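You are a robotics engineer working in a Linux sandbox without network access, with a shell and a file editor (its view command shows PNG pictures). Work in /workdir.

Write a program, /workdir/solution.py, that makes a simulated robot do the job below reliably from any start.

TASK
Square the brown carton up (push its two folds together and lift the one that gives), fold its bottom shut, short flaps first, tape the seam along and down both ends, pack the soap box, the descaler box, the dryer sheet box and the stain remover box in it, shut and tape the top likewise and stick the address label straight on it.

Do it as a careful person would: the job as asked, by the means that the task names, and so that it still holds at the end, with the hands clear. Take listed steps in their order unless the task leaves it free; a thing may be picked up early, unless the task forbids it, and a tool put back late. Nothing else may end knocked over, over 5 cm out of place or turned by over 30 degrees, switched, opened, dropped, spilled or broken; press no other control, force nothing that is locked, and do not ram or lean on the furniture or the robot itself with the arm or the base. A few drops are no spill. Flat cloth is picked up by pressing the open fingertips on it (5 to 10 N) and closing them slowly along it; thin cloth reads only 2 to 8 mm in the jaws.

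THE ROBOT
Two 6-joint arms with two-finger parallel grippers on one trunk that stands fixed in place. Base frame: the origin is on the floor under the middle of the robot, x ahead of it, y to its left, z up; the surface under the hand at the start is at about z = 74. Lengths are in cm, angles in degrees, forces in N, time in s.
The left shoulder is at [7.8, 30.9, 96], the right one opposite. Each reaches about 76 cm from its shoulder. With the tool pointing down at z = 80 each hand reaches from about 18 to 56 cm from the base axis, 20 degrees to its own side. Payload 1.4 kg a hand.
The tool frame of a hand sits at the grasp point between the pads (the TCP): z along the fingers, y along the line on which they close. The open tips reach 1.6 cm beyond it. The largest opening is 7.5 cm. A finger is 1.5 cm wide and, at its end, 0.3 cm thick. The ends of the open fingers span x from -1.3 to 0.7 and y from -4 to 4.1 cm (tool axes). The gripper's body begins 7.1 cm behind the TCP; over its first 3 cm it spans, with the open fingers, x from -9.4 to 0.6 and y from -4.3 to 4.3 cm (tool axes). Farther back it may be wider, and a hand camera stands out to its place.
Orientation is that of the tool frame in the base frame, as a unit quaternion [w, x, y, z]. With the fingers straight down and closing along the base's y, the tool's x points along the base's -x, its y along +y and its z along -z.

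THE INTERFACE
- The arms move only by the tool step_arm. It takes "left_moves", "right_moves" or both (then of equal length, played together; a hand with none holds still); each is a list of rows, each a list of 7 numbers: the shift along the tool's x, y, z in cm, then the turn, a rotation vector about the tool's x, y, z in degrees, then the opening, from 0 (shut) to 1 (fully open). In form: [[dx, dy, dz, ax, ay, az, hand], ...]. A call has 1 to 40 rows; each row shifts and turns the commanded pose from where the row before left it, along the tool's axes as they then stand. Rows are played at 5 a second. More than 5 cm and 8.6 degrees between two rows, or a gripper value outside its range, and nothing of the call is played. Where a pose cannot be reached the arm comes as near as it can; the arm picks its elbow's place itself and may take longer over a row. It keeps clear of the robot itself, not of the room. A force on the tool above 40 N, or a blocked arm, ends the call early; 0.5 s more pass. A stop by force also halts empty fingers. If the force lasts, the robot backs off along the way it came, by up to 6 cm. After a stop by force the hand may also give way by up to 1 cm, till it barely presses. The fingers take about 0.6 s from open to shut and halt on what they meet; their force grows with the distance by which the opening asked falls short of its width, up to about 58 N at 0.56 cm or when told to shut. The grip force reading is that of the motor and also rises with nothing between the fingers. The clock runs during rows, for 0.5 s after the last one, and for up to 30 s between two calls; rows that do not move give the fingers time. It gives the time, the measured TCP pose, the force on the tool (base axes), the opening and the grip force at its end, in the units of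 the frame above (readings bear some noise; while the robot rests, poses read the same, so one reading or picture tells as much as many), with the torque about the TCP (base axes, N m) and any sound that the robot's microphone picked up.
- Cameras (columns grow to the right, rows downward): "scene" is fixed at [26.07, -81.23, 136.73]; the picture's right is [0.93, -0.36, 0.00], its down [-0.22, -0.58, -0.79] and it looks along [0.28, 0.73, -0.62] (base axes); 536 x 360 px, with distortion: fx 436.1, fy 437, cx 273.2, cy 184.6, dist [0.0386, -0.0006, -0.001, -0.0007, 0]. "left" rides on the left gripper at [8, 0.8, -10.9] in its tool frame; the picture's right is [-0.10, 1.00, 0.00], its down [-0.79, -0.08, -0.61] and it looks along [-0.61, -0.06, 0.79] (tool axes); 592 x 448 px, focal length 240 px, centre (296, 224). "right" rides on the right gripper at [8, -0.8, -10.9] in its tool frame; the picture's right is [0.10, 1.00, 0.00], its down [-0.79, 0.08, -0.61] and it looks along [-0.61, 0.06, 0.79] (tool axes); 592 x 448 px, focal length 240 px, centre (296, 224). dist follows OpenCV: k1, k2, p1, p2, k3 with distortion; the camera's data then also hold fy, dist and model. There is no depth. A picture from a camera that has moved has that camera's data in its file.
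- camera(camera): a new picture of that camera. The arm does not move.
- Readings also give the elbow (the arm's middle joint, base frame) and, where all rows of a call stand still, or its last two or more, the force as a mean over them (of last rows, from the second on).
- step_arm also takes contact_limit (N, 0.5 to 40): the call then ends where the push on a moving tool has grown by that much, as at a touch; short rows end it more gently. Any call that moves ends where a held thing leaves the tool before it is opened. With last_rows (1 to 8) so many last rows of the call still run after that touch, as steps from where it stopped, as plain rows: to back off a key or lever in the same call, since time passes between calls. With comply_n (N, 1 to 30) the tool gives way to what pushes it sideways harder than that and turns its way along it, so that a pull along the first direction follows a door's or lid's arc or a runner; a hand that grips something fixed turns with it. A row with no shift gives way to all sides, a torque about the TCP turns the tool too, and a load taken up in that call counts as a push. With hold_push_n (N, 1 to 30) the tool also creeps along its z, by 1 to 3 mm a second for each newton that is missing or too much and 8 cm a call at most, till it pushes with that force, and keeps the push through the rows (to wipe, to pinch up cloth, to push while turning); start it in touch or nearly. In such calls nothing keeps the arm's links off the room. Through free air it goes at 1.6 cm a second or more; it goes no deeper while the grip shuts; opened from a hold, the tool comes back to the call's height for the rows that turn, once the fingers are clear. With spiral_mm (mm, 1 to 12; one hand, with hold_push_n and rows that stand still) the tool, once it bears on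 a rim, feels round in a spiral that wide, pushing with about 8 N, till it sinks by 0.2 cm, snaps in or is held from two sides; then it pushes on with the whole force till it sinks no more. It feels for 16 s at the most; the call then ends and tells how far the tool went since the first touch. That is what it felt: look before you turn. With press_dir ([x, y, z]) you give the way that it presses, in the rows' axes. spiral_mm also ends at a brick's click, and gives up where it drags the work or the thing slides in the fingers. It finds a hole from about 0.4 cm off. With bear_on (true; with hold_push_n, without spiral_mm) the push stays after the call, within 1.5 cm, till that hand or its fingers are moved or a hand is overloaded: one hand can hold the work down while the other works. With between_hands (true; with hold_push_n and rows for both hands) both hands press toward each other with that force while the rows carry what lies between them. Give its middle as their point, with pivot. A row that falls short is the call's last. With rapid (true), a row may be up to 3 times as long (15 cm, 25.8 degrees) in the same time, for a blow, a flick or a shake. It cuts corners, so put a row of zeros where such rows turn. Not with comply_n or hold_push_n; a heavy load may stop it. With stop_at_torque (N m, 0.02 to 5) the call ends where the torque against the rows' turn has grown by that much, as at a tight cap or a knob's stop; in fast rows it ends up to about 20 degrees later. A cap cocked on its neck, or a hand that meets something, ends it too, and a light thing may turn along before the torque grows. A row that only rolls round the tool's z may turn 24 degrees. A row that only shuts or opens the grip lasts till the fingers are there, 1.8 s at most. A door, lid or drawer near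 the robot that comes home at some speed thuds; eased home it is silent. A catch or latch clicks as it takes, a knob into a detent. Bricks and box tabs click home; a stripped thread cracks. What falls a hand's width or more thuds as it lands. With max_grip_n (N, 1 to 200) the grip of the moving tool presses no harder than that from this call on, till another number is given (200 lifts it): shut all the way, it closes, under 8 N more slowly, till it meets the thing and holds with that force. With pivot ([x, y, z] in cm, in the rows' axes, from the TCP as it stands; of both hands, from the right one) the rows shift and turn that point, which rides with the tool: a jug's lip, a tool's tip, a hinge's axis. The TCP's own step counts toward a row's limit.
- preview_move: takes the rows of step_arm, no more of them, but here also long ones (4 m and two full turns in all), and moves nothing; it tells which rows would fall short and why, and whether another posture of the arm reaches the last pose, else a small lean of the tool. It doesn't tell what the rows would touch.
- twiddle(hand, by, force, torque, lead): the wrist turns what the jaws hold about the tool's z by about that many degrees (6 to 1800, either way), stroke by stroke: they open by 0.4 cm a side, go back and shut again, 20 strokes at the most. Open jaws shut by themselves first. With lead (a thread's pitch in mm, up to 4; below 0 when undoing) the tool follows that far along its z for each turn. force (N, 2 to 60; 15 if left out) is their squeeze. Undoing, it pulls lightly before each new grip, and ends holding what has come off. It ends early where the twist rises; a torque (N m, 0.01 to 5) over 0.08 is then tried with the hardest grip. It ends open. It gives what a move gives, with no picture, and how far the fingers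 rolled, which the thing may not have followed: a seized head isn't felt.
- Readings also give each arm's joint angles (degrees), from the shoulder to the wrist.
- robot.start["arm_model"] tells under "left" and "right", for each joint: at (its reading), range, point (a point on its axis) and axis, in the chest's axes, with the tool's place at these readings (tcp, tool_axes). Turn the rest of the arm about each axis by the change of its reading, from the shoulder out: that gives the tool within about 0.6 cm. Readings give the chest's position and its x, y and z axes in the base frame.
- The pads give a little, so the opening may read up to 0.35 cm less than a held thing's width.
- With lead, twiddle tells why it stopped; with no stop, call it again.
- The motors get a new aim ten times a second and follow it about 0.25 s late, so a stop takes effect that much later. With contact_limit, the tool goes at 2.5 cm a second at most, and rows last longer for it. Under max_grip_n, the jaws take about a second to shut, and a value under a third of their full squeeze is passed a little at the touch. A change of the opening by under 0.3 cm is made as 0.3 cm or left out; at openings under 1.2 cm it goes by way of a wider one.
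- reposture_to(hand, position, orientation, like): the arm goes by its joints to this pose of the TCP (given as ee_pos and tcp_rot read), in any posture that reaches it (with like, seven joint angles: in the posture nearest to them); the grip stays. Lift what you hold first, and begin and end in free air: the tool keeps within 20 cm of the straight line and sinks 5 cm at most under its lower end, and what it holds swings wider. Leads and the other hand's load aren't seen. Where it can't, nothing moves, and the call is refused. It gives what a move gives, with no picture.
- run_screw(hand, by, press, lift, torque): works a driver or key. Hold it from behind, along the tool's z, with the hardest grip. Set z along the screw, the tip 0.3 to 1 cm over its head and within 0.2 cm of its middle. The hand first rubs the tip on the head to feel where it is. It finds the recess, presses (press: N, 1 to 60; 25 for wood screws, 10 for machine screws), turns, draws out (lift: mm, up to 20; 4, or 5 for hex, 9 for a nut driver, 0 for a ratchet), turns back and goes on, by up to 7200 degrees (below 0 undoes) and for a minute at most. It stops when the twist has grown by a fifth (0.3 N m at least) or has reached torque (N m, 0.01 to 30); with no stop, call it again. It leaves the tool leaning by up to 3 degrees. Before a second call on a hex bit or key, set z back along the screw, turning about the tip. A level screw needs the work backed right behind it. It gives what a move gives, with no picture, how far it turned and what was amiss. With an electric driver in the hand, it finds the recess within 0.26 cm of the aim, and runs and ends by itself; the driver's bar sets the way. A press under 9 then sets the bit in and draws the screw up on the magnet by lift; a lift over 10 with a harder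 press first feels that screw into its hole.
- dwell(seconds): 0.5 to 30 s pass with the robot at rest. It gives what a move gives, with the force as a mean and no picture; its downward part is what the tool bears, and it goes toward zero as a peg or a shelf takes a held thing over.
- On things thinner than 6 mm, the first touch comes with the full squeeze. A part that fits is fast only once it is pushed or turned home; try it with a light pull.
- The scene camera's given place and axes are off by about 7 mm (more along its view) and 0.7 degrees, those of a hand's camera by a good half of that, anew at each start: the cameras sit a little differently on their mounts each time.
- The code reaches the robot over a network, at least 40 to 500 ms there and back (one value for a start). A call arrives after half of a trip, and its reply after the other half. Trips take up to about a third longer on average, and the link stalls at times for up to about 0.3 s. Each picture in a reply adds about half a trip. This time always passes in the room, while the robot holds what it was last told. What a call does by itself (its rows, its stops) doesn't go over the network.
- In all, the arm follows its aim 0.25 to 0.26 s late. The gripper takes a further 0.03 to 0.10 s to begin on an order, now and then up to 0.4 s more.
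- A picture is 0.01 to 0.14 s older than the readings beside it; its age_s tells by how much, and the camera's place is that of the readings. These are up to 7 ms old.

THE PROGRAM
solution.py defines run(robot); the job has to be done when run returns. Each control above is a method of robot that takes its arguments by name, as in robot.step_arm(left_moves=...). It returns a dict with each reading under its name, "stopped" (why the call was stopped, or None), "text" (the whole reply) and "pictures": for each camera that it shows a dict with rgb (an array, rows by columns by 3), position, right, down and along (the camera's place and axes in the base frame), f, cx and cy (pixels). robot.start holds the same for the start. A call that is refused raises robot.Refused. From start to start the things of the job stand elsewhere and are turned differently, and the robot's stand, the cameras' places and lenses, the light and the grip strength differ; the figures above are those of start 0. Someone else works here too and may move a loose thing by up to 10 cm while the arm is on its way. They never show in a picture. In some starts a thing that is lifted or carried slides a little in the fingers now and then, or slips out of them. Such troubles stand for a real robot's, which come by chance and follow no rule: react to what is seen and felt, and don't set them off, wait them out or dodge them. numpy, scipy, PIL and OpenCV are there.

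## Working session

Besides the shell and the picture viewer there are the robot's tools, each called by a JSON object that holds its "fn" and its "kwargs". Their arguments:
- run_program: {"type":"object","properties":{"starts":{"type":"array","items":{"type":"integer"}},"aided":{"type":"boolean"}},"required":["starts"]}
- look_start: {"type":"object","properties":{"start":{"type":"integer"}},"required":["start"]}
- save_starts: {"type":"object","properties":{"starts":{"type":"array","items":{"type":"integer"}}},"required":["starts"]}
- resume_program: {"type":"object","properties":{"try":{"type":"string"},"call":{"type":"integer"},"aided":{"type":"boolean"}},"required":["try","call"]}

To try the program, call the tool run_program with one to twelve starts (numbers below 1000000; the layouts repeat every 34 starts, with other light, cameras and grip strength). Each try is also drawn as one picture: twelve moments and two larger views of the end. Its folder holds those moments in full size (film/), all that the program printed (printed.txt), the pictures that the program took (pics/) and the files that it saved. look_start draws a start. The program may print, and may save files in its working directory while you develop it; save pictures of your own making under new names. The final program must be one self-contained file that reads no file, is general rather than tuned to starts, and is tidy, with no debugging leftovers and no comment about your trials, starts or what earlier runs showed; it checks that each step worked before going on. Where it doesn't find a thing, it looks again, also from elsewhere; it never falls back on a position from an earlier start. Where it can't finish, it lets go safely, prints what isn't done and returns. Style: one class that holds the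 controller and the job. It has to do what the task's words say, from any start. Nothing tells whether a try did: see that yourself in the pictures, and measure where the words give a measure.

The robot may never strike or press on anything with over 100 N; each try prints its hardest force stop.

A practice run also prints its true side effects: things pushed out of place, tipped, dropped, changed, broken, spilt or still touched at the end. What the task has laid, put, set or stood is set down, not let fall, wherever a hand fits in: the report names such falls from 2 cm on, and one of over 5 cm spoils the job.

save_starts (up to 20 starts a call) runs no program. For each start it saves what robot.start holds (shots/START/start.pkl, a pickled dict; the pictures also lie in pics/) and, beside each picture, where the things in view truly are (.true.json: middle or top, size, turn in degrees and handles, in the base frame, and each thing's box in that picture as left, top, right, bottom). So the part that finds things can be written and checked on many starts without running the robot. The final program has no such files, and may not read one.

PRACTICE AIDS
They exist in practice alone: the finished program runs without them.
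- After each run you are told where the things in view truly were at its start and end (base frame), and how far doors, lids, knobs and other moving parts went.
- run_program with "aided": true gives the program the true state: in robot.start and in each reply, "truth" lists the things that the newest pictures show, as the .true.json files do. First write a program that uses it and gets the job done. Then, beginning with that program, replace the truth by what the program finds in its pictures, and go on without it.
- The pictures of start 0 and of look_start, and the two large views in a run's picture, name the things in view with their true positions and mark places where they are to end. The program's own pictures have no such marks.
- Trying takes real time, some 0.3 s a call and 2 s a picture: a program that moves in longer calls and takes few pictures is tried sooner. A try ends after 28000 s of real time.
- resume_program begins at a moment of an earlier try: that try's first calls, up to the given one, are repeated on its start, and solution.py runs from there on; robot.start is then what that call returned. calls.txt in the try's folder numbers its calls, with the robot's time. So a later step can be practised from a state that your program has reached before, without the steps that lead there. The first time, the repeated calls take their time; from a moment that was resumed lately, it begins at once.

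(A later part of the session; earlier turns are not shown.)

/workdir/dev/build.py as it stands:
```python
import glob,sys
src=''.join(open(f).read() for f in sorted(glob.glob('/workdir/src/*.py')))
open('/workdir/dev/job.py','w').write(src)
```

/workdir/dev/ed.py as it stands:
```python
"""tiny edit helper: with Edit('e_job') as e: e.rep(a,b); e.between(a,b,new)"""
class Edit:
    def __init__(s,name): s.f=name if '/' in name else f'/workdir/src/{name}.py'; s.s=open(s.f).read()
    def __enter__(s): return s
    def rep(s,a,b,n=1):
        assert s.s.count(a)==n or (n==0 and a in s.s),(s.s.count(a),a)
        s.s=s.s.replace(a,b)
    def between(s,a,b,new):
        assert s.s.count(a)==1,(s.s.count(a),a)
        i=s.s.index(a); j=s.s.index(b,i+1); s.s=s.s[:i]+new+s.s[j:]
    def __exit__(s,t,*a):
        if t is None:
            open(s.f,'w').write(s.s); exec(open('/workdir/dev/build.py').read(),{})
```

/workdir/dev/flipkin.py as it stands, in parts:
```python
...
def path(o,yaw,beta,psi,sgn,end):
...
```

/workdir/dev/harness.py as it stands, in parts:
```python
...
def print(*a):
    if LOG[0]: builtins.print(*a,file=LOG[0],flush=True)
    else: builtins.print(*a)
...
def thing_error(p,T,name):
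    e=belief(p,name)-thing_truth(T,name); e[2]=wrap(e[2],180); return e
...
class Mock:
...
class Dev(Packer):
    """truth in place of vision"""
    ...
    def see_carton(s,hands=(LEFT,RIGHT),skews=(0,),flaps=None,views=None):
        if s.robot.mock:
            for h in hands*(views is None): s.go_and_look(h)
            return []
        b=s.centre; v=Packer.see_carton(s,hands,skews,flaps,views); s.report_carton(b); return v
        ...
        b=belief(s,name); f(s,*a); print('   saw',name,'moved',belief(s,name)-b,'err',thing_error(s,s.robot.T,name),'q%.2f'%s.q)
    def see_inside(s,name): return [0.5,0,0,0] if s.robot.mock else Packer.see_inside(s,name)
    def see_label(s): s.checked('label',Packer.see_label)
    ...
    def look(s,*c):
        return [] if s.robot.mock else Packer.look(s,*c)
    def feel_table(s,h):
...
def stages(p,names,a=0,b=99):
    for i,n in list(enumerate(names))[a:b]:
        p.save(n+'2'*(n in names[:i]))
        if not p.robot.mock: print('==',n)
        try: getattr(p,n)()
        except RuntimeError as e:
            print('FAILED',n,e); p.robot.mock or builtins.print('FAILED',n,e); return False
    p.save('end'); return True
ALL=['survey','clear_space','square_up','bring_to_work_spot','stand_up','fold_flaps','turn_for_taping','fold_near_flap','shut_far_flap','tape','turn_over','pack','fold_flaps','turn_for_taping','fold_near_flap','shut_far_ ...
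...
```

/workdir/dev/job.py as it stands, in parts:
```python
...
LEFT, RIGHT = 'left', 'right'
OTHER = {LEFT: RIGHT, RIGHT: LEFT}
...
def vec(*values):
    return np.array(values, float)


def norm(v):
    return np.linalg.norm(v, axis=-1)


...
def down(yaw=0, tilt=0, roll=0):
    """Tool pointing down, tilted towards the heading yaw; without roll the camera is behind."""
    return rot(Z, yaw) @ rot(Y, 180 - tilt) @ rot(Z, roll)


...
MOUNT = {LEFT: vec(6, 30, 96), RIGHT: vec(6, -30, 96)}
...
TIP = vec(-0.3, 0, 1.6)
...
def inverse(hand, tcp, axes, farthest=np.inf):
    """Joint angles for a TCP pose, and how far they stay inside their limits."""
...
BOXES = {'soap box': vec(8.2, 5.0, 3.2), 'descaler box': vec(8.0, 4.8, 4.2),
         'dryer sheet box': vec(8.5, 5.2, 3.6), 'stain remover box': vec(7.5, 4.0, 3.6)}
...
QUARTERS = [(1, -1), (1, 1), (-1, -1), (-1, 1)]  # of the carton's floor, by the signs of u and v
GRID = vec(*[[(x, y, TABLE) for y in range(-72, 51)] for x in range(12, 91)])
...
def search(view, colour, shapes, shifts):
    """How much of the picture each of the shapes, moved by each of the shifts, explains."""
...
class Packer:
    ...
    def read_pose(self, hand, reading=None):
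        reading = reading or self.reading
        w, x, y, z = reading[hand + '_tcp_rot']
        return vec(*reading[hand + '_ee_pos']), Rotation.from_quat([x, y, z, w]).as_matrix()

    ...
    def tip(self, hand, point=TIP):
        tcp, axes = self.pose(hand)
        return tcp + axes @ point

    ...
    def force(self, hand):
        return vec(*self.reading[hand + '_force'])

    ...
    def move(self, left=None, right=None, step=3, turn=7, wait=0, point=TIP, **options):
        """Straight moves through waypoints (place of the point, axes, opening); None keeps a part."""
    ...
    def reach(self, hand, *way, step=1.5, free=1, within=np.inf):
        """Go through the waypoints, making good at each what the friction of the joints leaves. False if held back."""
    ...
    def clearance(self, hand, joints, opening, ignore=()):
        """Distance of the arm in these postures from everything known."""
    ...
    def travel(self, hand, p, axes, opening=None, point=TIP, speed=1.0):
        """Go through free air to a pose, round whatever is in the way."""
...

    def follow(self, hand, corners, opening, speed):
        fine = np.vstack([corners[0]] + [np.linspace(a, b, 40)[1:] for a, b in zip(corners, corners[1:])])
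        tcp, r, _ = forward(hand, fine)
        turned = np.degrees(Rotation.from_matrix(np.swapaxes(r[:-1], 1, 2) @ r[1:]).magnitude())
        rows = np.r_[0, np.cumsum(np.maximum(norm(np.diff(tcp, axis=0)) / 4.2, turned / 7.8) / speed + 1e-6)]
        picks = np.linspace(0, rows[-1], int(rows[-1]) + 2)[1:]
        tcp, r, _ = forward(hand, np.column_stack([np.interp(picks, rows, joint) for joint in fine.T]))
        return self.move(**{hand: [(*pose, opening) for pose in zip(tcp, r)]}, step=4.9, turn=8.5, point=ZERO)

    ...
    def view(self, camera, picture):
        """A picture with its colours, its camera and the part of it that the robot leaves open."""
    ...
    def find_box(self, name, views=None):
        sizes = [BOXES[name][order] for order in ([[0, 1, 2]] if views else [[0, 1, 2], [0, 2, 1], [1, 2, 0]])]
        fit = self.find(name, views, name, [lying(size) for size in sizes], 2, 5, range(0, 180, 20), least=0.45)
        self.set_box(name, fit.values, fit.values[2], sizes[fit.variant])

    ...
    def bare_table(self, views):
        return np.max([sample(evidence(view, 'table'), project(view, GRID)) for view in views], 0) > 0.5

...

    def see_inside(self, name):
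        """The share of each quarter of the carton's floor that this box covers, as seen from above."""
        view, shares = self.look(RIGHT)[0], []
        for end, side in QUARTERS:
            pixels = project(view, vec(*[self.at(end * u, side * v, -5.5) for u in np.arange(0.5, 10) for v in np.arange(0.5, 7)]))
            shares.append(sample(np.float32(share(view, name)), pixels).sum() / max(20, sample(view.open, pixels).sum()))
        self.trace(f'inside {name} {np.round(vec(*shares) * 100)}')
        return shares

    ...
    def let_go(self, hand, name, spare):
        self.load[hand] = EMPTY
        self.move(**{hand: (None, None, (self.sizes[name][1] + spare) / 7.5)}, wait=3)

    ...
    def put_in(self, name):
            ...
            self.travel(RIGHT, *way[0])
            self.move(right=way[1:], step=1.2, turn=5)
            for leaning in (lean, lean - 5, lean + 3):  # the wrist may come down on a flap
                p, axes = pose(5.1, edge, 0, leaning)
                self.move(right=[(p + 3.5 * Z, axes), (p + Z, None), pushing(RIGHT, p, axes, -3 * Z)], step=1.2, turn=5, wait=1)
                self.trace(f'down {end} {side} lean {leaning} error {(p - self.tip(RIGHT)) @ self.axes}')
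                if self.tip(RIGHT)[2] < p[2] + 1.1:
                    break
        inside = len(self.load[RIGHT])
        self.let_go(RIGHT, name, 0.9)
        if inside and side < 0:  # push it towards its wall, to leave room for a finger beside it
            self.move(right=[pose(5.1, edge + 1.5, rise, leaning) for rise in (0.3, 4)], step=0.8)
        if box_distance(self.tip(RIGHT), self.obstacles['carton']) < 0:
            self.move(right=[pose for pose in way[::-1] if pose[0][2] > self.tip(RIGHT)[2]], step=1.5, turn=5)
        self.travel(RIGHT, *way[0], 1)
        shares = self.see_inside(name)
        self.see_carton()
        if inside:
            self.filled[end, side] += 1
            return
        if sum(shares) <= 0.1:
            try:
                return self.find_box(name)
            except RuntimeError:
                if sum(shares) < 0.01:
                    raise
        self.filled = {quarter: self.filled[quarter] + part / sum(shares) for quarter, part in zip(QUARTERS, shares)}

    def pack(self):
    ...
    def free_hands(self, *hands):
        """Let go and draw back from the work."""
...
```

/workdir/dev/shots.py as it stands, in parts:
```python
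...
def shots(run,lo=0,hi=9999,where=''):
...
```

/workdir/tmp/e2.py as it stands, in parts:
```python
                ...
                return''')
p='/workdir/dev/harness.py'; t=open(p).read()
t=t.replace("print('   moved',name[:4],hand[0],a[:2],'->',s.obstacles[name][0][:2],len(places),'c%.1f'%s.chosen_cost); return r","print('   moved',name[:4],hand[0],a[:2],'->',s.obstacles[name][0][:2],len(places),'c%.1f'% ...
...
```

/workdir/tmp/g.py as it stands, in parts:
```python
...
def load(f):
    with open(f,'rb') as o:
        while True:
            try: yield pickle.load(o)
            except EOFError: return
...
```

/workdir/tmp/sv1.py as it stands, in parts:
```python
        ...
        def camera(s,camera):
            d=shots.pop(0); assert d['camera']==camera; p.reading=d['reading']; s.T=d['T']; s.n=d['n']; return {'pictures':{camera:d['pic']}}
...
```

View /workdir/tmp/m.png

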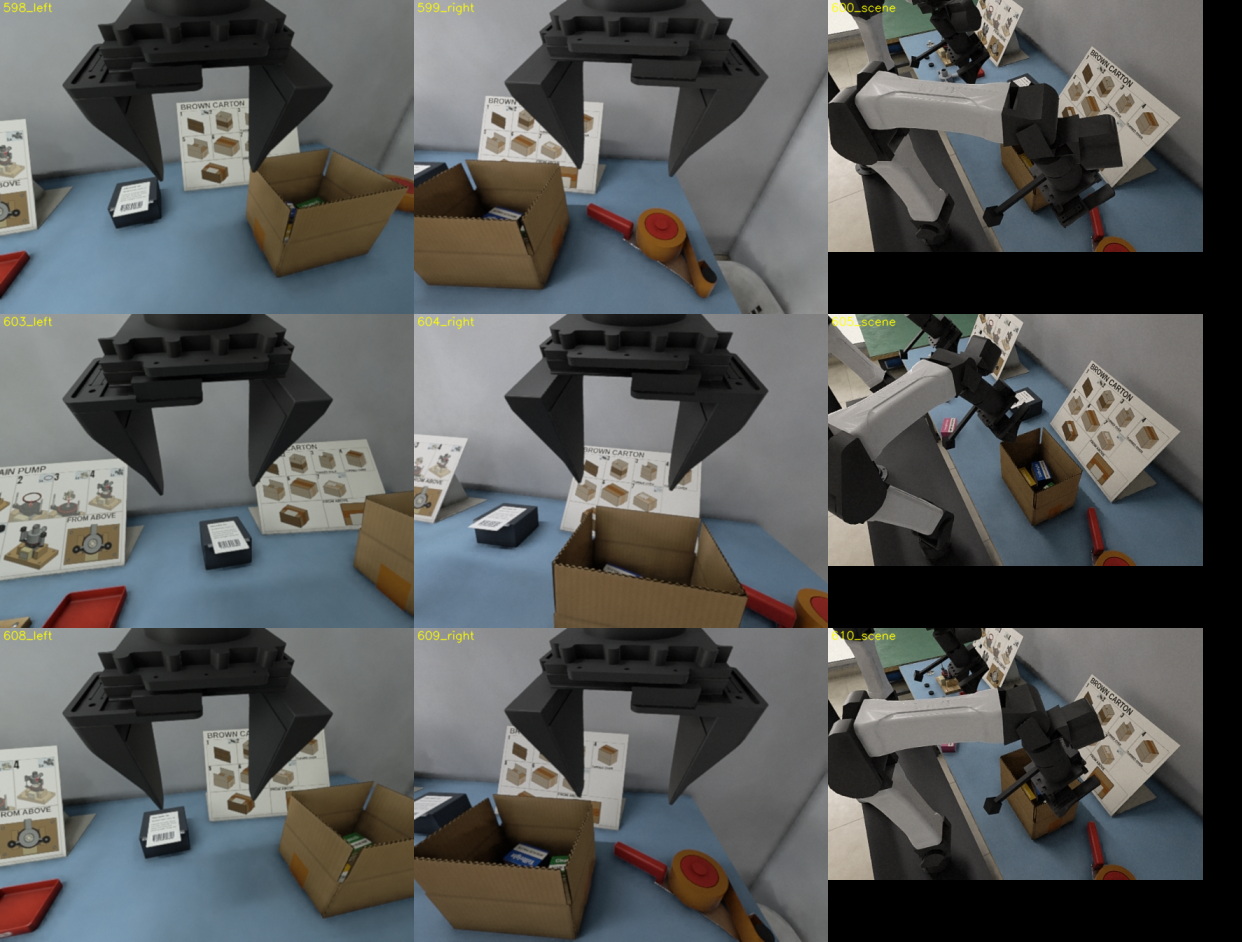

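```bash
cd /workdir; export OMP_NUM_THREADS=1 OPENBLAS_NUM_THREADS=1; cat > tmp/mask.py <<'E'
import sys,glob,pickle,os; sys.path.insert(0,'/workdir/dev')
from job import *
np.set_printoptions(linewidth=200)
W=pickle.load(open('/workdir/dev/world.pkl','rb'))
seen=set()
for d in sorted(glob.glob('/workdir/runs/*_start*'),reverse=True):
    n=int(d.split('start')[-1])
    if n%34 in seen or not os.path.exists(d+'/start.pkl') or not os.path.exists(d+'/shots.pkl'): continue
    st=pickle.load(open(d+'/start.pkl','rb')); f=open(d+'/shots.pkl','rb')
    try: sh=[pickle.load(f) for _ in range(6)]
    except Exception: continue
    if 'survey' not in sh[0]['where']: continue
    seen.add(n%34)
    p=Packer(SimpleNamespace(start=st)); first=[p.view(c,pic) for c,pic in st['pictures'].items()]; views=[]
    for s in sh: p.reading=s['reading']; views.append(p.view(s['camera'],s['pic']))
    out=[]
    for vs in (views,first+views):
        bare = cv2.morphologyEx(p.bare_table(vs).astype(np.uint8), cv2.MORPH_OPEN, np.ones((5, 5)))
        outlines = cv2.findContours(bare, cv2.RETR_EXTERNAL, cv2.CHAIN_APPROX_SIMPLE)[0]
        corners = np.vstack([part for part in outlines if cv2.contourArea(part) > 100])
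        m = cv2.fillConvexPoly(0 * bare, cv2.convexHull(corners), 1)
        out.append(' '.join(str(int(GRID[m[:,j].argmax(),0,0])) for j in range(20,111,15)))
    print(n%34,d.split('/')[-1],'edge %.0f'%W[n%34]['edge'],'|',out[0],'|',out[1])
E
python tmp/mask.py
```

```text
3 107_start2009 edge 24 | 29 26 25 25 25 26 26 | 29 26 25 25 25 25 25
0 107_start2006 edge 30 | 30 29 29 29 29 30 32 | 30 29 29 29 29 30 30
33 107_start2005 edge 22 | 28 25 23 21 21 29 38 | 25 22 21 21 20 20 20
32 102_start440 edge 30 | 30 30 30 30 30 30 37 | 30 30 30 30 30 30 30
31 102_start439 edge 20 | 26 22 22 22 23 23 24 | 25 22 21 20 20 20 22
30 102_start438 edge 30 | 31 30 29 29 30 30 31 | 31 30 29 29 29 29 29
20 102_start428 edge 26 | 26 26 26 26 30 34 43 | 26 25 25 25 25 25 25
17 102_start425 edge 30 | 32 32 31 30 30 30 40 | 31 30 30 30 30 30 30
16 102_start424 edge 26 | 29 27 26 26 26 26 26 | 28 25 25 24 24 24 24
12 102_start420 edge 35 | 34 33 33 34 35 35 36 | 34 32 32 33 34 35 35
9 102_start417 edge 36 | 35 34 34 34 35 35 36 | 35 34 34 34 34 34 34
7 102_start415 edge 20 | 30 30 29 29 28 32 38 | 25 20 20 20 20 20 20
4 102_start412 edge 25 | 30 28 27 26 26 29 38 | 28 25 25 24 24 24 23
15 096_start389 edge 20 | 24 21 21 21 21 21 21 | 24 20 19 18 19 20 21
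19 095_start393 edge 34 | 35 34 34 33 33 34 41 | 34 34 33 33 33 33 34
14 095_start388 edge 30 | 31 30 30 30 30 30 38 | 29 29 29 29 30 30 30
29 095_start369 edge 30 | 29 27 27 28 29 30 30 | 29 27 27 27 28 29 30
8 095_start348 edge 30 | 31 29 29 29 30 30 35 | 29 29 28 28 28 28 28
28 092_start368 edge 34 | 34 34 34 35 35 35 37 | 33 33 34 34 34 35 35
27 092_start367 edge 30 | 29 29 29 29 29 30 30 | 29 29 29 28 28 28 29
26 092_start366 edge 24 | 27 25 25 25 26 31 38 | 27 25 24 24 23 23 25
24 092_start364 edge 24 | 29 27 26 27 31 34 38 | 28 26 26 26 26 26 26
13 092_start353 edge 30 | 31 30 30 30 30 31 31 | 27 27 28 29 29 30 30
11 092_start351 edge 30 | 30 30 29 29 29 29 29 | 30 29 29 28 28 28 29
10 092_start350 edge 24 | 25 25 26 26 26 33 45 | 24 24 25 25 25 25 26
5 092_start345 edge 30 | 30 30 30 30 30 30 30 | 29 29 29 29 30 30 30
2 092_start342 edge 30 | 30 29 29 29 29 29 30 | 29 29 29 29 29 29 30
1 092_start341 edge 25 | 26 26 26 26 26 26 26 | 26 25 25 25 25 24 24
6 086_start6 edge 24 | 30 26 24 24 24 30 37 | 29 25 24 24 24 23 23
25 086_start25 edge 24 | 26 26 26 26 26 28 35 | 23 23 24 24 25 25 26
21 086_start21 edge 26 | 27 26 25 25 26 30 37 | 25 24 24 24 24 24 24
18 082_start18 edge 30 | 30 30 30 30 30 31 31 | 30 30 30 29 29 29 29
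22 077_start22 edge 36 | 35 35 35 36 36 36 38 | 35 35 35 35 35 36 36
```

```bash
cd /workdir; export OMP_NUM_THREADS=1 OPENBLAS_NUM_THREADS=1; python - <<'E'
import sys; sys.path.insert(0,'/workdir/dev')
from ed import Edit
with Edit('d_vision') as e:
    e.rep('''        """Pictures of the whole table, from both hands and from the scene camera."""
        views = []
        self.free_hands(LEFT, RIGHT)
        for places, tilt in (({RIGHT: -45, LEFT: 3}, 24), ({LEFT: 24, RIGHT: -18}, 38)):
            for hand, y in places.items():
                y += (0, 7, -7)[attempt % 3]
                self.travel(hand, vec(26 + tilt / 6 + 3 * attempt, y, 103), down((y - MOUNT[hand][1]) / 4, tilt), 1)
''','''        """Pictures of the whole table, from both hands and from the scene camera; later attempts also look down on its front edge."""
        views, stations = [], [({RIGHT: -45, LEFT: 3}, 30, 103, 24), ({LEFT: 24, RIGHT: -18}, 32.3, 103, 38)]
        self.free_hands(LEFT, RIGHT)
        for places, x, z, tilt in stations + [({RIGHT: -40, LEFT: 12}, 23, 100, 8)] * (attempt > 0):
            for hand, y in places.items():
                y += (0, 7, -7)[attempt % 3]
                self.travel(hand, vec(x + 3 * attempt, y, z), down((y - MOUNT[hand][1]) / 4, tilt), 1)
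''')
    e.rep("bare = cv2.morphologyEx(self.bare_table(views).astype","bare = cv2.morphologyEx(self.bare_table(first + views).astype")
with Edit('c_control') as e:
    e.rep("def reach(self, hand, *way, step=1.5, free=1, within=np.inf):","def reach(self, hand, *way, step=1.5, free=1, within=np.inf, **options):")
    e.rep('''                self.move(**{hand: (p + lag, *rest)}, step=step, turn=4.5 * step, wait=1)
                error = (p - self.tip(hand)) * free
                if not 0.5 < norm(error) < within + 2:
''','''                moved = self.move(**{hand: (p + lag, *rest)}, step=step, turn=4.5 * step, wait=1, **options)
                error = (p - self.tip(hand)) * free
                if not (moved and norm(self.force(hand)) < TOUCH and 0.5 < norm(error) < within + 2):
''')
with Edit('a_base') as e:
    e.rep("TIP = vec(-0.3, 0, 1.6)\n","TOUCH = 20  # force that is more than the joints' friction\nTIP = vec(-0.3, 0, 1.6)\n")
with Edit('e_job') as e:
    e.rep("at, within=1.2):","at, within=1.2, contact_limit=TOUCH):")
E
python dev/build.py; grep -n "self.reach(" src/*.py; python - <<'E'
import sys; sys.path.insert(0,'/workdir/dev')
from job import *
np.set_printoptions(precision=1,suppress=True)
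for a in (1,2):
  for hand,y in ({RIGHT: -40, LEFT: 12}).items():
    y+=(0,7,-7)[a]; R=down((y - MOUNT[hand][1]) / 4, 8); p=vec(23+3*a,y,100)-R@TIP
    cam=p+R@vec(8,0,-10.9)
    print(a,hand,*inverse(hand,p,R),cam)
E
sed -n 1,48p src/e_job.py
```

```text
src/e_job.py:233:        self.reach(RIGHT, (first + vec(-5.5, -1, 2.5),), (first,))
src/e_job.py:316:            self.reach(RIGHT, (p, axes))
src/e_job.py:329:        self.reach(RIGHT, (p, axes), step=1, free=X + Y)
src/e_job.py:349:        self.reach(RIGHT, grip(self.upper[0]))
src/e_job.py:374:            self.reach(RIGHT, (held[0] - 0.3 * Z * (self.lower != SHUT), held[1]), step=1)
src/e_job.py:400:        self.reach(LEFT, self.far_flap_grip(0, 12.5), self.far_flap_grip(0), step=2)
src/e_job.py:415:            self.reach(LEFT, self.far_flap_grip(angle, 12.5), self.far_flap_grip(angle), step=2)
src/e_job.py:430:            self.reach(RIGHT, (self.at(-11.8, -3, 5.9),))
src/e_job.py:486:            self.reach(RIGHT, (self.at(-1.5, 9, 6.5),))
src/e_job.py:506:        self.reach(LEFT, (self.at(HOLD, v, 6.5),))
src/e_job.py:601:        if self.reach(RIGHT, (p - 5 * axes[:, 2], axes), (p, None), within=1.5):
src/e_job.py:927:        if self.reach(hand, (at[0] + 0.45 * (above[0] - at[0]),), at, within=1.2, contact_limit=TOUCH):
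src/e_job.py:970:        self.reach(hand, at[:2])
src/e_job.py:1148:        self.reach(LEFT, *poses(self.label_tool)[:2], step=1)
1 right [ -8.  -13.5 107.5  78.   -1.   -7.2] 9.956271540307739 [ 16.  -32.9 111.2]
1 left [-27.2  -8.  103.1  77.6  -3.3 -24.3] 10.362998198908514 [ 16.1  19.5 111.2]
2 right [-34.9   4.5  91.   77.6  -4.1 -30.4] 10.357326607021776 [ 19.1 -46.3 111.2]
2 left [-45.8  16.6  76.5  80.7  -5.1 -39.2] 7.2758462757521585 [ 19.1   6.1 111.2]

    # ------------------------------------------------------------------ the carton's state

    def choose_spot(self):
        """Where the carton is worked on: in reach of both hands, on the table and clear of the gun."""
        self.spot = (np.clip(self.table_edge + 12, 41, 45), np.clip(self.gun[1] + 19.5, -21, -16))
        self.taping_spot = (min(self.spot[0] + 1, 44), self.spot[1])
        self.lying_spot = (np.clip(self.table_edge + 21, 43.5, 46), -16)
        self.folding_spot = (max(self.table_edge + 9.2, 39), max(self.table_edge - 43, -13), FOLD_YAW)

    def set_carton(self, centre=None, axes=None, skew=None, upper=None, lower=None):
        """Note the carton's pose, its skew from square and the flap angles at its two ends."""
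        for name, value in (('centre', centre), ('axes', axes), ('skew', skew), ('upper', upper), ('lower', lower)):
            if value is not None:
                setattr(self, name, value)
        high, low = (HALF_HIGH + 0.3 + FLAP * max(0, cos(min(flaps))) for flaps in (self.upper, self.lower))
        half = vec(HALF_LONG + 0.2 + HALF_SHORT * abs(sin(self.skew)), HALF_SHORT * cos(self.skew) + 0.3, (high + low) / 2)
        self.obstacles['carton'] = (self.centre + self.axes[:, 2] * (high - low) / 2, self.axes, half)

    def at(self, u, v, w):
        """A point of the carton, measured from the middle between the upper short flaps' hinges."""
        return self.centre + self.axes @ vec(u + v * sin(self.skew), v * cos(self.skew), w + SHORT_HINGE)

    def strayed(self, place, yaw, allowed):
        return norm(self.centre[:2] - place) > allowed or abs(heading(self.axes[:, 0]) - yaw) > 10

    def rate(self, hand, options, poses, ignore=(), room=1.5):
        """Of the (cost, option) pairs, the best one, counting how well its poses (tip, axes, opening) are in reach and clear."""
        best_cost, best = np.inf, None
        for cost, option in sorted(options, key=lambda pair: pair[0]):
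            trouble = 0
            for p, axes, opening in poses(option):
                q, margin = self.posture(hand, p, axes)
                gap = self.clearance(hand, q, opening, ignore) if margin > 2 else -np.inf
                trouble = max(trouble, 0.015 * max(0, 18 - margin)**2 + 3 * max(0, room - gap)**2)
                if cost + trouble >= best_cost:
                    break
            else:
                best_cost, best = cost + trouble, option
        return best_cost, best

    def choose(self, hand, *choice, **how):
        option = self.rate(hand, *choice, **how)[1]
        if option is None:
            raise RuntimeError(f'the place is out of the {hand} hand\'s reach')
        return option

    # ------------------------------------------------------------------ squaring up
```

```bash
cd /workdir; export OMP_NUM_THREADS=1 OPENBLAS_NUM_THREADS=1; python - <<'E'
import sys; sys.path.insert(0,'/workdir/dev')
from ed import Edit
with Edit('c_control') as e:
    e.rep('''                moved = self.move(**{hand: (p + lag, *rest)}, step=step, turn=4.5 * step, wait=1, **options)
''','''                self.move(**{hand: (p + lag, *rest)}, step=step, turn=4.5 * step, wait=1, **options)
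''')
    e.rep("if not (moved and norm(self.force(hand)) < TOUCH and 0.5 < norm(error) < within + 2):","if norm(self.force(hand)) > TOUCH or not 0.5 < norm(error) < within + 2:")
E
python dev/build.py; ls runs/108_start2009 runs/109_start2006; cat runs/108_start2009/printed.txt | cut -c1-600 | head -30; sed -n 803,878p src/e_job.py
```

```text
runs/108_start2009:
calls.txt
film
film.png
pics
printed.txt
solution.py

runs/109_start2006:
calls.txt
film
film.png
pics
printed.txt
solution.py
stopped in row 20 (right hand): the force on the tool passed its limit at 40 N (the readings are from after the stop); the commanded pose is now the measured one
left [25.38, 47.52, 99.05] [0.105, -0.314, 0.943, 0.013] [-0.6, 0.6, -0.3] [0.04, 0.0, 0.02] 7.47 [-43.4, -3.5, 0.0, 104.7, 67.3, 86.4, -6.2]
right [34.3, 1.43, 89.62] [-0.175, 0.244, 0.95, 0.09] [-2.5, -1.2, -0.1] [0.01, 0.03, 0.0] 7.1 [34.6, 44.3, 0.0, 69.2, 72.3, 68.0, 62.3]
    # ------------------------------------------------------------------ turning over

    def carry(self, way, overhang=0):
        """Take the carton between the fingertips, by its short walls, and lead it through the states
        (middle between the tips, yaw, turn of the hands about that line, squeeze, push down)."""
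        sides, tools, fix = {LEFT: 1, RIGHT: -1}, {}, {LEFT: ZERO, RIGHT: ZERO}

        def place(hand, middle, yaw, out=0):
            under = max(0, -sides[hand] * overhang)  # under a wall that leans over, the tip sits higher and comes from farther out
            rise = 0.06 * under + max(0, 1.5 * (out - 1.5))
            return middle + rot(Z, yaw) @ X * sides[hand] * (HALF_LONG + 0.7 + out + sin(under) * (rise + out)) + Z * rise

        def hold(hand, tool, middle, yaw, turn, squeeze=0, weight=0, out=0):
            p, axes = place(hand, middle, yaw, out), rot(Z, yaw) @ rot(X, turn) @ tool
            if squeeze:
                p, axes = pushing(hand, p, axes, -rot(Z, yaw) @ X * sides[hand] * squeeze - Z * weight / 2, max_lag=12)
            return p + fix[hand] * bool(squeeze), axes, 0

        def go(*states, step=1):
            """False if a tip is held up or has slipped off its wall."""
            self.move(**{hand: [hold(hand, tools[hand], *state) for state in states] for hand in sides}, step=step, turn=4, wait=1)
            middle, yaw = states[-1][:2]
            errors = {hand: (place(hand, middle, yaw) - self.tip(hand)) @ rot(Z, yaw) for hand in sides}
            for hand, error in errors.items():
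                fix[hand] = np.clip(fix[hand] + 0.5 * rot(Z, yaw) @ (error * vec(0, 1, 1)), -2, 2)
            self.trace(f'carry {errors[LEFT]} {errors[RIGHT]}')
            return errors[LEFT][0] - errors[RIGHT][0] < 3.2 and min(error[2] for error in errors.values()) > -2.5

        first, last = (*way[0][:3], 0, 0), (*way[-1][:3], 0, 0)
        for hand, side in sides.items():
            options = [(0.05 * abs(lean - 42) + 0.03 * abs(ahead) + 0.02 * abs(roll),
                        rot(Y, side * (lean - 0.7 * side * overhang)) @ rot(X, -ahead) @ down(-90, 0, roll))
                       for lean in (42, 34, 50, 58) for ahead in (0, 15, -15, 30, 45, 60) for roll in (0, -25, 25, -50, 50)]
            tests = [(*first, 4), (*last, 4)] + way[::-1]
            tools[hand] = self.choose(hand, options, lambda tool: (hold(hand, tool, *state) for state in tests),
                                      ignore=('carton', 'arm'), room=min(2.5, way[0][0][2] - TABLE - 0.3))
        for hand in sides:
            self.travel(hand, *hold(hand, tools[hand], *first, 4))
        go((*first, 1.5), first, (*first[:3], 2))
        for before, state in zip([first] + way, way):
            if not go(state, step=max(1, (state[0] - before[0])[2] / 3)):
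                last = ((self.tip(LEFT) + self.tip(RIGHT)) / 2, *state[1:3], 0, 0)
                break
        go(last, (*last, 1.5), (*last, 4))

    def shift(self, place, yaw, height):
        """Set the carton down at another place and heading, holding it at this height."""
        for attempt in range(3):
            if heading(self.axes[:, 0]) > TAPE_YAW + 17 and self.upper == SHUT:  # its right wall faces away from the arm
                self.drag_carton(vec(*self.taping_spot, TAPE_YAW), [(0, vec(8.5, v, self.at(0, 0, LID)[2] - TABLE)) for v in (0, -4, 4)])
                self.see_carton()
        start, end, start_yaw = vec(*self.centre[:2], TABLE + height), vec(*place, TABLE + height), heading(self.axes[:, 0])
        way = [(start + (end - start) * t + Z * lift, start_yaw + (yaw - start_yaw) * t, 0, 6)
               for t, lift in ((0, 0), (0.05, 0.7), (0.5, 0.7), (1, 0.7), (1, 0))]
        self.carry(way)
        self.set_carton(vec(*place, self.centre[2]), rot(Z, yaw - start_yaw) @ self.axes)
        self.see_carton()

    def turn_over(self):
        """Lift the carton by the rim of its open end, so that it swings round and hangs with that end up."""
        self.shift(self.spot, FOLD_YAW, 11.5)
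        rim = 3.9
        for attempt in range(3):
            yaw, start = heading(self.axes[:, 0]), self.centre + self.axes[:, 2] * (rim if self.upper == OPEN else -rim)
            lowest = CARD + HALF_HIGH + rim
            way = [(start, yaw, -25, 4), (start, yaw, -25, 7), (vec(*start[:2], TABLE + 15.5), yaw, -25, 7)]
            way += [(vec(*self.spot, TABLE + height), FOLD_YAW, 20, 7, push)
                    for height, push in ((15, 0), (15, 0), (12, 0), (lowest + 0.8, 0), (lowest, 2))]
            self.carry(way)
            self.set_carton(vec(*self.spot, TABLE + lowest - rim), rot(Z, FOLD_YAW), upper=OPEN, lower=SHUT)
            self.see_how_it_lies()
            if self.upper == OPEN and self.axes[2, 2] > 0.5:
                if self.strayed(self.spot, FOLD_YAW, 5):
                    self.shift(self.spot, FOLD_YAW, 8)
                return
        raise RuntimeError('the carton did not turn over')
```

```bash
cd /workdir; python - <<'E'
import glob,re,numpy as np
vals=[];stops=[]
for f in sorted(glob.glob('runs/*/log.txt')):
    r=int(f.split('/')[1][:3])
    if r<86: continue
    st=None; L=open(f).read().split('\n')
    for i,l in enumerate(L):
        if l.startswith('== '): st=l[3:]
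        if st=='pack' and 'saw carton: moved' in l:
            v=np.array(re.search(r'moved \[(.*?)\]',l)[1].split(),float); vals.append((np.linalg.norm(v),f))
        if "'stopped'" in l: stops.append((f.split('/')[1],st,l[:60],l[l.index("'stopped'"):][:110]))
a=np.array([v for v,_ in vals]); print(len(a),np.percentile(a,[50,90,99]),sorted(vals)[-5:])
for s in stops:
    if 'left the' not in s[3] and 'held thing' not in s[3]: print(*s)
print(len(set(f for _,f in vals)))
E
grep -h "saw .* moved" runs/09[2-9]*/log.txt runs/10*/log.txt | python -c "
import sys,re,numpy as np
for l in sys.stdin:
    v=np.array(re.search(r'moved \[(.*?)\]',l)[1].split(),float)
    if np.linalg.norm(v[:2])>4: print(l[:100].rstrip())
" | sort | awk '{print $2,$3}' | uniq -c
```

```text
133 [0.14142136 1.11533441 1.7148566 ] [(np.float64(1.4317821063276353), 'runs/092_start368/log.txt'), (np.float64(1.5132745950421556), 'runs/086_start25/log.txt'), (np.float64(1.7029386365926402), 'runs/103_start441/log.txt'), (np.float64(1.7204650534085253), 'runs/107_start2006/log.txt'), (np.float64(1.9), 'runs/104_start441/log.txt')]
090_start1001 tape #249 roll:1636/tape_seam:1686/tape:1663 R[ 49.2 -25.7 109. ] 'stopped': 'stopped in row 3 (right hand): the arm was blocked; the commanded pose is now the measured one', '
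090_start1001 tape #355 roll:1636/tape_seam:1686/tape:1663 R[ 49.  -25.9 108.9] 'stopped': 'stopped in row 3 (right hand): the arm was blocked; the commanded pose is now the measured one', '
090_start1001 tape #360 roll:1636/tape_seam:1686/tape:1663 R[ 50.1 -26.  109.7] 'stopped': 'stopped in row 5 (right hand): the arm was blocked; the commanded pose is now the measured one', '
090_start1001 tape #374 roll:1636/tape_seam:1699/tape:1663 R[ 47.3 -23.9 108.4] 'stopped': 'stopped in row 7 (right hand): the arm was blocked; the commanded pose is now the measured one', '
090_start1001 tape #379 roll:1636/tape_seam:1699/tape:1663 R[ 48.  -23.7 108.8] 'stopped': 'stopped in row 5 (right hand): the arm was blocked; the commanded pose is now the measured one', '
090_start1001 tape #385 roll:1636/tape_seam:1699/tape:1663 R[ 46.2 -21.9 108.9] 'stopped': 'stopped in row 3 (right hand): the arm was blocked; the commanded pose is now the measured one', '
092_start348 square_up #21 open_tube:1148/square_up:1044 L[35.9 -0.8 75.1] e2.2 F1  'stopped': 'stopped in row 20 (right hand): the arm was blocked (hand on something outside); the commanded pos
092_start369 square_up #43 open_tube:1142/square_up:1044 L[41.4 -2.2 74.3] e14.5 F7 'stopped': 'stopped in row 13 (right hand): the arm was blocked; the commanded pose is now the measured one', 
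092_start369 square_up #64 open_tube:1142/square_up:1044 L[41.6 -2.2 74.3] e14.5 F2 'stopped': 'stopped in row 13 (right hand): the arm was blocked; the commanded pose is now the measured one', 
092_start369 square_up #85 open_tube:1142/square_up:1044 L[41.8 -2.7 74.3] e14.5 F6 'stopped': 'stopped in row 13 (right hand): the arm was blocked; the commanded pose is now the measured one', 
092_start369 square_up #106 open_tube:1142/square_up:1044 L[42.1 -2.9 74.3] e14.4 F 'stopped': 'stopped in row 13 (right hand): the arm was blocked (hand on something outside); the commanded pos
092_start369 square_up #127 open_tube:1142/square_up:1044 L[42.  -3.  74.3] e14.5 F 'stopped': 'stopped in row 13 (right hand): the arm was blocked; the commanded pose is now the measured one', 
092_start369 square_up #148 open_tube:1142/square_up:1044 L[44.4 -5.5 76.9] e10.8 F 'stopped': 'stopped in row 3 (right hand): the force on the tool passed its limit at 40 N (the readings are fr
094_start348 square_up #20 open_tube:1142/square_up:1044 L[36.8 -1.1 74.6] e14.4 F1 'stopped': 'stopped in row 13 (right hand): the arm was blocked (hand on something outside); the commanded pos
095_start389 square_up #161 open_tube:1137/square_up:1044 L[39.9 -8.7 74.4] e3.3 F2 'stopped': 'stopped in row 9 (left hand): the force on the tool passed its limit at 40 N (the readings are fro
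102_start415 square_up #43 open_tube:1159/square_up:1063 L[36.8 -1.2 74.3] e3.3 F2  'stopped': 'stopped in row 9 (left hand): the force on the tool passed its limit at 40 N (the readings are fro
33
      4 carton: moved
      2 dryer sheet
      2 gun moved
```

```bash
cd /workdir; export OMP_NUM_THREADS=1 OPENBLAS_NUM_THREADS=1; grep -h "  inside " runs/102*/log.txt runs/107*/log.txt | sed 's/.*\[//; s/\]//' | python -c "
import sys,numpy as np
a=np.array([np.array(l.split(),float).sum() for l in sys.stdin]); print(np.sort(a))"
python - <<'E'
import sys; sys.path.insert(0,'/workdir/dev')
from ed import Edit
with Edit('e_job') as e:
    e.rep('''        shares = self.see_inside(name)
        self.see_carton()
        if inside:
            self.filled[end, side] += 1
            return
        if sum(shares) <= 0.1:
            try:
                return self.find_box(name)
            except RuntimeError:
                if sum(shares) < 0.01:
                    raise
        self.filled = {quarter: self.filled[quarter] + part / sum(shares) for quarter, part in zip(QUARTERS, shares)}
''','''        expected, from_above = self.centre, self.look(RIGHT)
        self.see_carton()
        shares = self.see_inside(from_above, name)
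        if sum(shares) <= 0.1 and (not lowered or norm(self.centre - expected) > 3):
            try:
                return self.find_box(name)
            except RuntimeError:
                if not lowered and sum(shares) < 0.01:
                    raise
        for quarter, part in zip(QUARTERS, shares):
            self.filled[quarter] += quarter == (end, side) if lowered else part / sum(shares)
''')
    e.rep('''        inside = len(self.load[RIGHT])
        self.let_go(RIGHT, name, 0.9)
        if inside and side < 0:''','''        lowered = len(self.load[RIGHT])
        self.let_go(RIGHT, name, 0.9)
        if lowered and side < 0:''')
    e.rep("expected, from_above = self.centre, self.look(RIGHT)","expected, from_above = self.centre, self.look(RIGHT)[0]")
with Edit('d_vision') as e:
    e.rep('''    def see_inside(self, name):
        """The share of each quarter of the carton's floor that this box covers, as seen from above."""
        view, shares = self.look(RIGHT)[0], []
''','''    def see_inside(self, view, name):
        """The share of each quarter of the carton's floor that this box covers, in a view from above."""
        shares = []
''')
with Edit('c_control') as e:
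    e.rep('''    def follow(self, hand, corners, opening, speed):
''','''    def follow(self, hand, corners, opening, speed):
        """Go along a route; an empty hand slows down where it passes close to things."""
''')
    e.rep('''        rows = np.r_[0, np.cumsum(np.maximum(norm(np.diff(tcp, axis=0)) / 4.2, turned / 7.8) / speed + 1e-6)]
''','''        pace = speed * (1 if len(self.load[hand]) else np.clip(self.clearance(hand, fine[1:], opening) / 4, 0.5, 1))
        rows = np.r_[0, np.cumsum(np.maximum(norm(np.diff(tcp, axis=0)) / 4.2, turned / 7.8) / pace + 1e-6)]
''')
s=open('/workdir/dev/harness.py').read()
s=s.replace("def see_inside(s,name): return [0.5,0,0,0] if s.robot.mock else Packer.see_inside(s,name)","def see_inside(s,view,name): return [0.5,0,0,0] if s.robot.mock else Packer.see_inside(s,view,name)")
s=s.replace("return [] if s.robot.mock else Packer.look(s,*c)","return [None]*len(c) if s.robot.mock else Packer.look(s,*c)")
open('/workdir/dev/harness.py','w').write(s)
E
python dev/build.py; cat > tmp/mk.py <<'E'
import sys,time; sys.path.insert(0,'/workdir/dev')
from harness import *
for a in sys.argv[1:]:
    t=time.time(); r=Mock(int(a)); p=Dev(r); ok=stages(p,ALL); print('START',a,ok,'calls',p.robot.n,'rows',r.rows,'cpu %.0f'%(time.time()-t))
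E
python tmp/mk.py 33 3 | tail -30; grep -n "step_arm" runs/106_start2005/calls.txt | sed -n '300,400p' | tail -3; grep -v "step_arm$\|camera$" runs/106_start2005/calls.txt
```

```text
[ 5.  5.  8. 13. 15. 16. 17. 17. 18. 18. 18. 19. 19. 20. 20. 20. 20. 21.
 21. 23. 23. 23. 23. 23. 24. 24. 25. 26. 26. 26. 26. 26. 27. 27. 27. 27.
 28. 28. 28. 30. 30. 30. 31. 32. 32. 32. 33. 34. 34. 35. 38. 39. 40. 41.
 41. 45.]
   edge 20 spot [ 41. -21.] gun [ 58.5 -51.    3.8] flat [ 36.6 -21.9  74.5] 78
       gun way 2:[ 51.5 -58.  263.8] 0:[ 41.  -51.  223.8]
       gun way 0:[ 41.  -51.  223.8]
       gun way 0:[ 41.  -51.  223.8]
       gun way 0:[ 51.5 -58.  263.8] 2:[ 58.5 -51.    3.8]
       gun way 2:[ 58.5 -51.    3.8]
582:582 935.4 s step_arm
586:586 937.7 s step_arm
587:587 939.7 s step_arm
346 611.5 s reposture_to
347 612.3 s reposture_to
501 851.2 s reposture_to
503 852.7 s reposture_to
505 854.3 s reposture_to
507 855.9 s reposture_to
509 857.5 s reposture_to
511 859.1 s reposture_to
513 860.6 s reposture_to
515 862.2 s reposture_to
517 863.8 s reposture_to
519 865.4 s reposture_to
521 867.0 s reposture_to
523 868.6 s reposture_to
525 870.2 s reposture_toTraceback (most recent call last):
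  File "/workdir/tmp/mk.py", line 4, in <module>
    t=time.time(); r=Mock(int(a)); p=Dev(r); ok=stages(p,ALL); print('START',a,ok,'calls',p.robot.n,'rows',r.rows,'cpu %.0f'%(time.time()-t))
                                                ~~~~~~^^^^^^^
  File "/workdir/dev/harness.py", line 243, in stages
    try: getattr(p,n)()
         ~~~~~~~~~~~~^^
  File "/workdir/dev/job.py", line 2209, in return_gun
    self.find_gun()
    ~~~~~~~~~~~~~^^
  File "/workdir/dev/job.py", line 779, in find_gun
    self.set_gun(*self.find('tape gun', views or self.look(RIGHT, 'scene'), 'gun', [gun_shape], 5, 6, range(-30, 330, 10), least=0.5).values)
                  ~~~~~~~~~^^^^^^^^^^^^^^^^^^^^^^^^^^^^^^^^^^^^^^^^^^^^^^^^^^^^^^^^^^^^^^^^^^^^^^^^^^^^^^^^^^^^^^^^^^^^^^^^^^^^^^^^^^
  File "/workdir/dev/job.py", line 762, in find
    fit = self.seek(views if views and not attempt else self.look_round(attempt), *wanted)
  File "/workdir/dev/job.py", line 745, in seek
    maps = [patches(view, colour, side / 2.5) for view in views]
            ~~~~~~~^^^^^^^^^^^^^^^^^^^^^^^^^^
  File "/workdir/dev/job.py", line 742, in patches
    picture = (share(view, colour) * in_sight(view, colour)).astype(np.float32)
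               ~~~~~^^^^^^^^^^^^^^
  File "/workdir/dev/job.py", line 257, in share
    return ramp(view.saturation, least, 0.35 * least) * (1 - ramp(np.abs(wrap(view.hue - hue)), spread, 8))
                ^^^^^^^^^^^^^^^
AttributeError: 'NoneType' object has no attribute 'saturation'
```

```bash
cd /workdir; sed -n 470,530p runs/106_start2005/calls.txt | awk '{printf "%s:%s:%s ",$1,$2,substr($4,1,4)}'; cat > solution.py <<'Q'
import sys; sys.path.insert(0,'/workdir/dev')
from harness import *
def run(robot):
    p=Dev(robot,load='/workdir/runs/107_start2005/pack.pkl')
    p.command={h:(*p.read_pose(h),1.0) for h in OTHER}
    for n in BOXES:
        if n!='dryer sheet box': del p.obstacles[n]
    p.filled={(1,-1):1,(1,1):1,(-1,-1):1,(-1,1):0}
    p.see_carton()
    p.find_box('dryer sheet box'); print('found',p.obstacles['dryer sheet box'][0],thing_error(p,p.robot.T,'dryer sheet box'),p.q)
    stages(p,ALL,11,12)
Q
```

```text
470:791.2:step 471:793.2:step 472:794.8:step 473:798.2:step 474:804.1:step 475:804.2:came 476:804.4:came 477:805.5:step 478:806.9:step 479:808.3:step 480:810.7:step 481:812.3:step 482:818.2:step 483:821.6:step 484:823.9:step 485:825.5:step 486:827.9:step 487:831.3:step 488:832.6:step 489:832.7:came 490:836.4:step 491:839.6:step 492:839.7:came 493:839.8:came 494:840.0:came 495:843.8:step 496:846.9:step 497:847.0:came 498:847.1:came 499:849.2:step 500:850.4:step 501:851.2:repo 502:851.9:step 503:852.7:repo 504:853.5:step 505:854.3:repo 506:855.1:step 507:855.9:repo 508:856.7:step 509:857.5:repo 510:858.3:step 511:859.1:repo 512:859.9:step 513:860.6:repo 514:861.4:step 515:862.2:repo 516:863.0:step 517:863.8:repo 518:864.6:step 519:865.4:repo 520:866.2:step 521:867.0:repo 522:867.8:step 523:868.6:repo 524:869.4:step 525:870.2:repo 526:871.4:step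 527:872.4:step 528:873.4:step 529:875.0:step 530:877.0:step 
```

{"fn": "resume_program", "kwargs": {"try": "106_start2005", "call": 587, "aided": true}}

```text
start 2005: the program ran to its end; ended at 1039 s after 64 calls; force stops 1, the hardest at 51 N; side effects: none; picture: runs/110_start2005/film.png
truly, at the start (base frame, cm): brown carton middle [38.1, -14.6, 74.2], turned -102.0 degrees; soap box middle [42.1, 15.2, 75.6], turned 97.0 degrees; brown carton inside top [33.8, -13.7, 81.8], turned -102.0 degrees; descaler box middle [32.3, 5.1, 76.1], turned -165.0 degrees; dryer sheet box middle [29.9, 23.3, 75.8], turned 62.0 degrees; stain remover box middle [45.6, 2.4, 75.8], turned -145.0 degrees; address label middle [55.0, 18.1, 81.5], turned -87.0 degrees; pump housing middle [32.5, 46.0, 77.2], turned -90.0 degrees; brown carton left bottom flap middle [30.5, -9.9, 74.8], turned to 0.0 degrees (shut 90.0, open 0.0); brown carton front bottom flap middle [29.5, -12.8, 74.2], turned to 0.0 degrees (shut 90.0, open 0.0); brown carton left wall middle [38.8, -11.6, 74.8], turned to 2.0 degrees (shut 90.0, open 0.0); pump gasket middle [39.9, 66.0, 81.3], turned -90.0 degrees; brown carton back bottom flap middle [26.4, -27.4, 75.1], turned to 0.0 degrees (shut 90.0, open 0.0); scrap tray middle [44.4, 47.0, 75.2], turned -90.0 degrees; brown carton right bottom flap middle [26.2, -30.5, 74.4], turned to -0.0 degrees (shut 90.0, open 0.0); brown carton back wall middle [35.1, -29.3, 75.1], turned to 178.0 degrees (shut 90.0, open 0.0)
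truly, at the end (base frame, cm): brown carton middle [47.4, -21.5, 79.2], turned -90.0 degrees; descaler box middle [43.9, -17.6, 76.8], turned 76.0 degrees; dryer sheet box middle [37.5, -26.8, 76.5], turned 91.0 degrees; address label middle [55.0, 18.1, 81.5], turned -87.0 degrees; brown carton right top flap middle [39.7, -31.9, 87.7], turned to 1.4 degrees (shut 90.0, open 0.0); brown carton left top flap middle [39.8, -10.7, 87.7], turned to 0.4 degrees (shut 90.0, open 0.0); brown carton back top flap middle [32.0, -21.1, 88.1], turned to -1.0 degrees (shut 90.0, open 0.0); brown carton right wall middle [39.7, -32.0, 79.2], turned to 91.0 degrees (shut 90.0, open 0.0); brown carton left wall middle [39.8, -10.6, 79.2], turned to 91.0 degrees (shut 90.0, open 0.0); brown carton front top flap middle [47.5, -21.5, 88.1], turned to -1.5 degrees (shut 90.0, open 0.0); brown carton back wall middle [32.1, -21.1, 79.2], turned to 89.0 degrees (shut 90.0, open 0.0); brown carton right bottom flap middle [39.8, -28.2, 74.6], turned to 89.8 degrees (shut 90.0, open 0.0); brown carton back bottom flap middle [35.9, -21.2, 74.2], turned to 90.1 degrees (shut 90.0, open 0.0); red tape gun middle [44.8, -51.1, 76.9], turned -118.0 degrees; label feeder middle [57.6, 18.3, 77.7], turned -87.0 degrees
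truly, parts that move: brown carton left bottom flap turns from 90 (shut) to 0 (open) degrees: 0 at the start, -0.1 to 130.9 on the way, 89.8 at the end; brown carton front bottom flap turns from 90 (shut) to 0 (open) degrees: 0 at the start, -1.4 to 90.3 on the way, 90.1 at the end; brown carton left wall turns from 90 (shut) to 0 (open) degrees: 2 at the start, 2 to 135 on the way, 91 at the end; brown carton back bottom flap turns from 90 (shut) to 0 (open) degrees: 0 at the start, -3.2 to 90.3 on the way, 90.1 at the end; brown carton right bottom flap turns from 90 (shut) to 0 (open) degrees: -0 at the start, -0 to 116 on the way, 89.8 at the end; brown carton back wall turns from 90 (shut) to 0 (open) degrees: 178 at the start, 45 to 178 on the way, 89 at the end; brown carton right wall turns from 90 (shut) to 0 (open) degrees: 2 at the start, 2 to 135 on the way, 91 at the end; brown carton right top flap turns from 90 (shut) to 0 (open) degrees: -0 at the start, -0 to 4.1 on the way, 1.4 at the end
```

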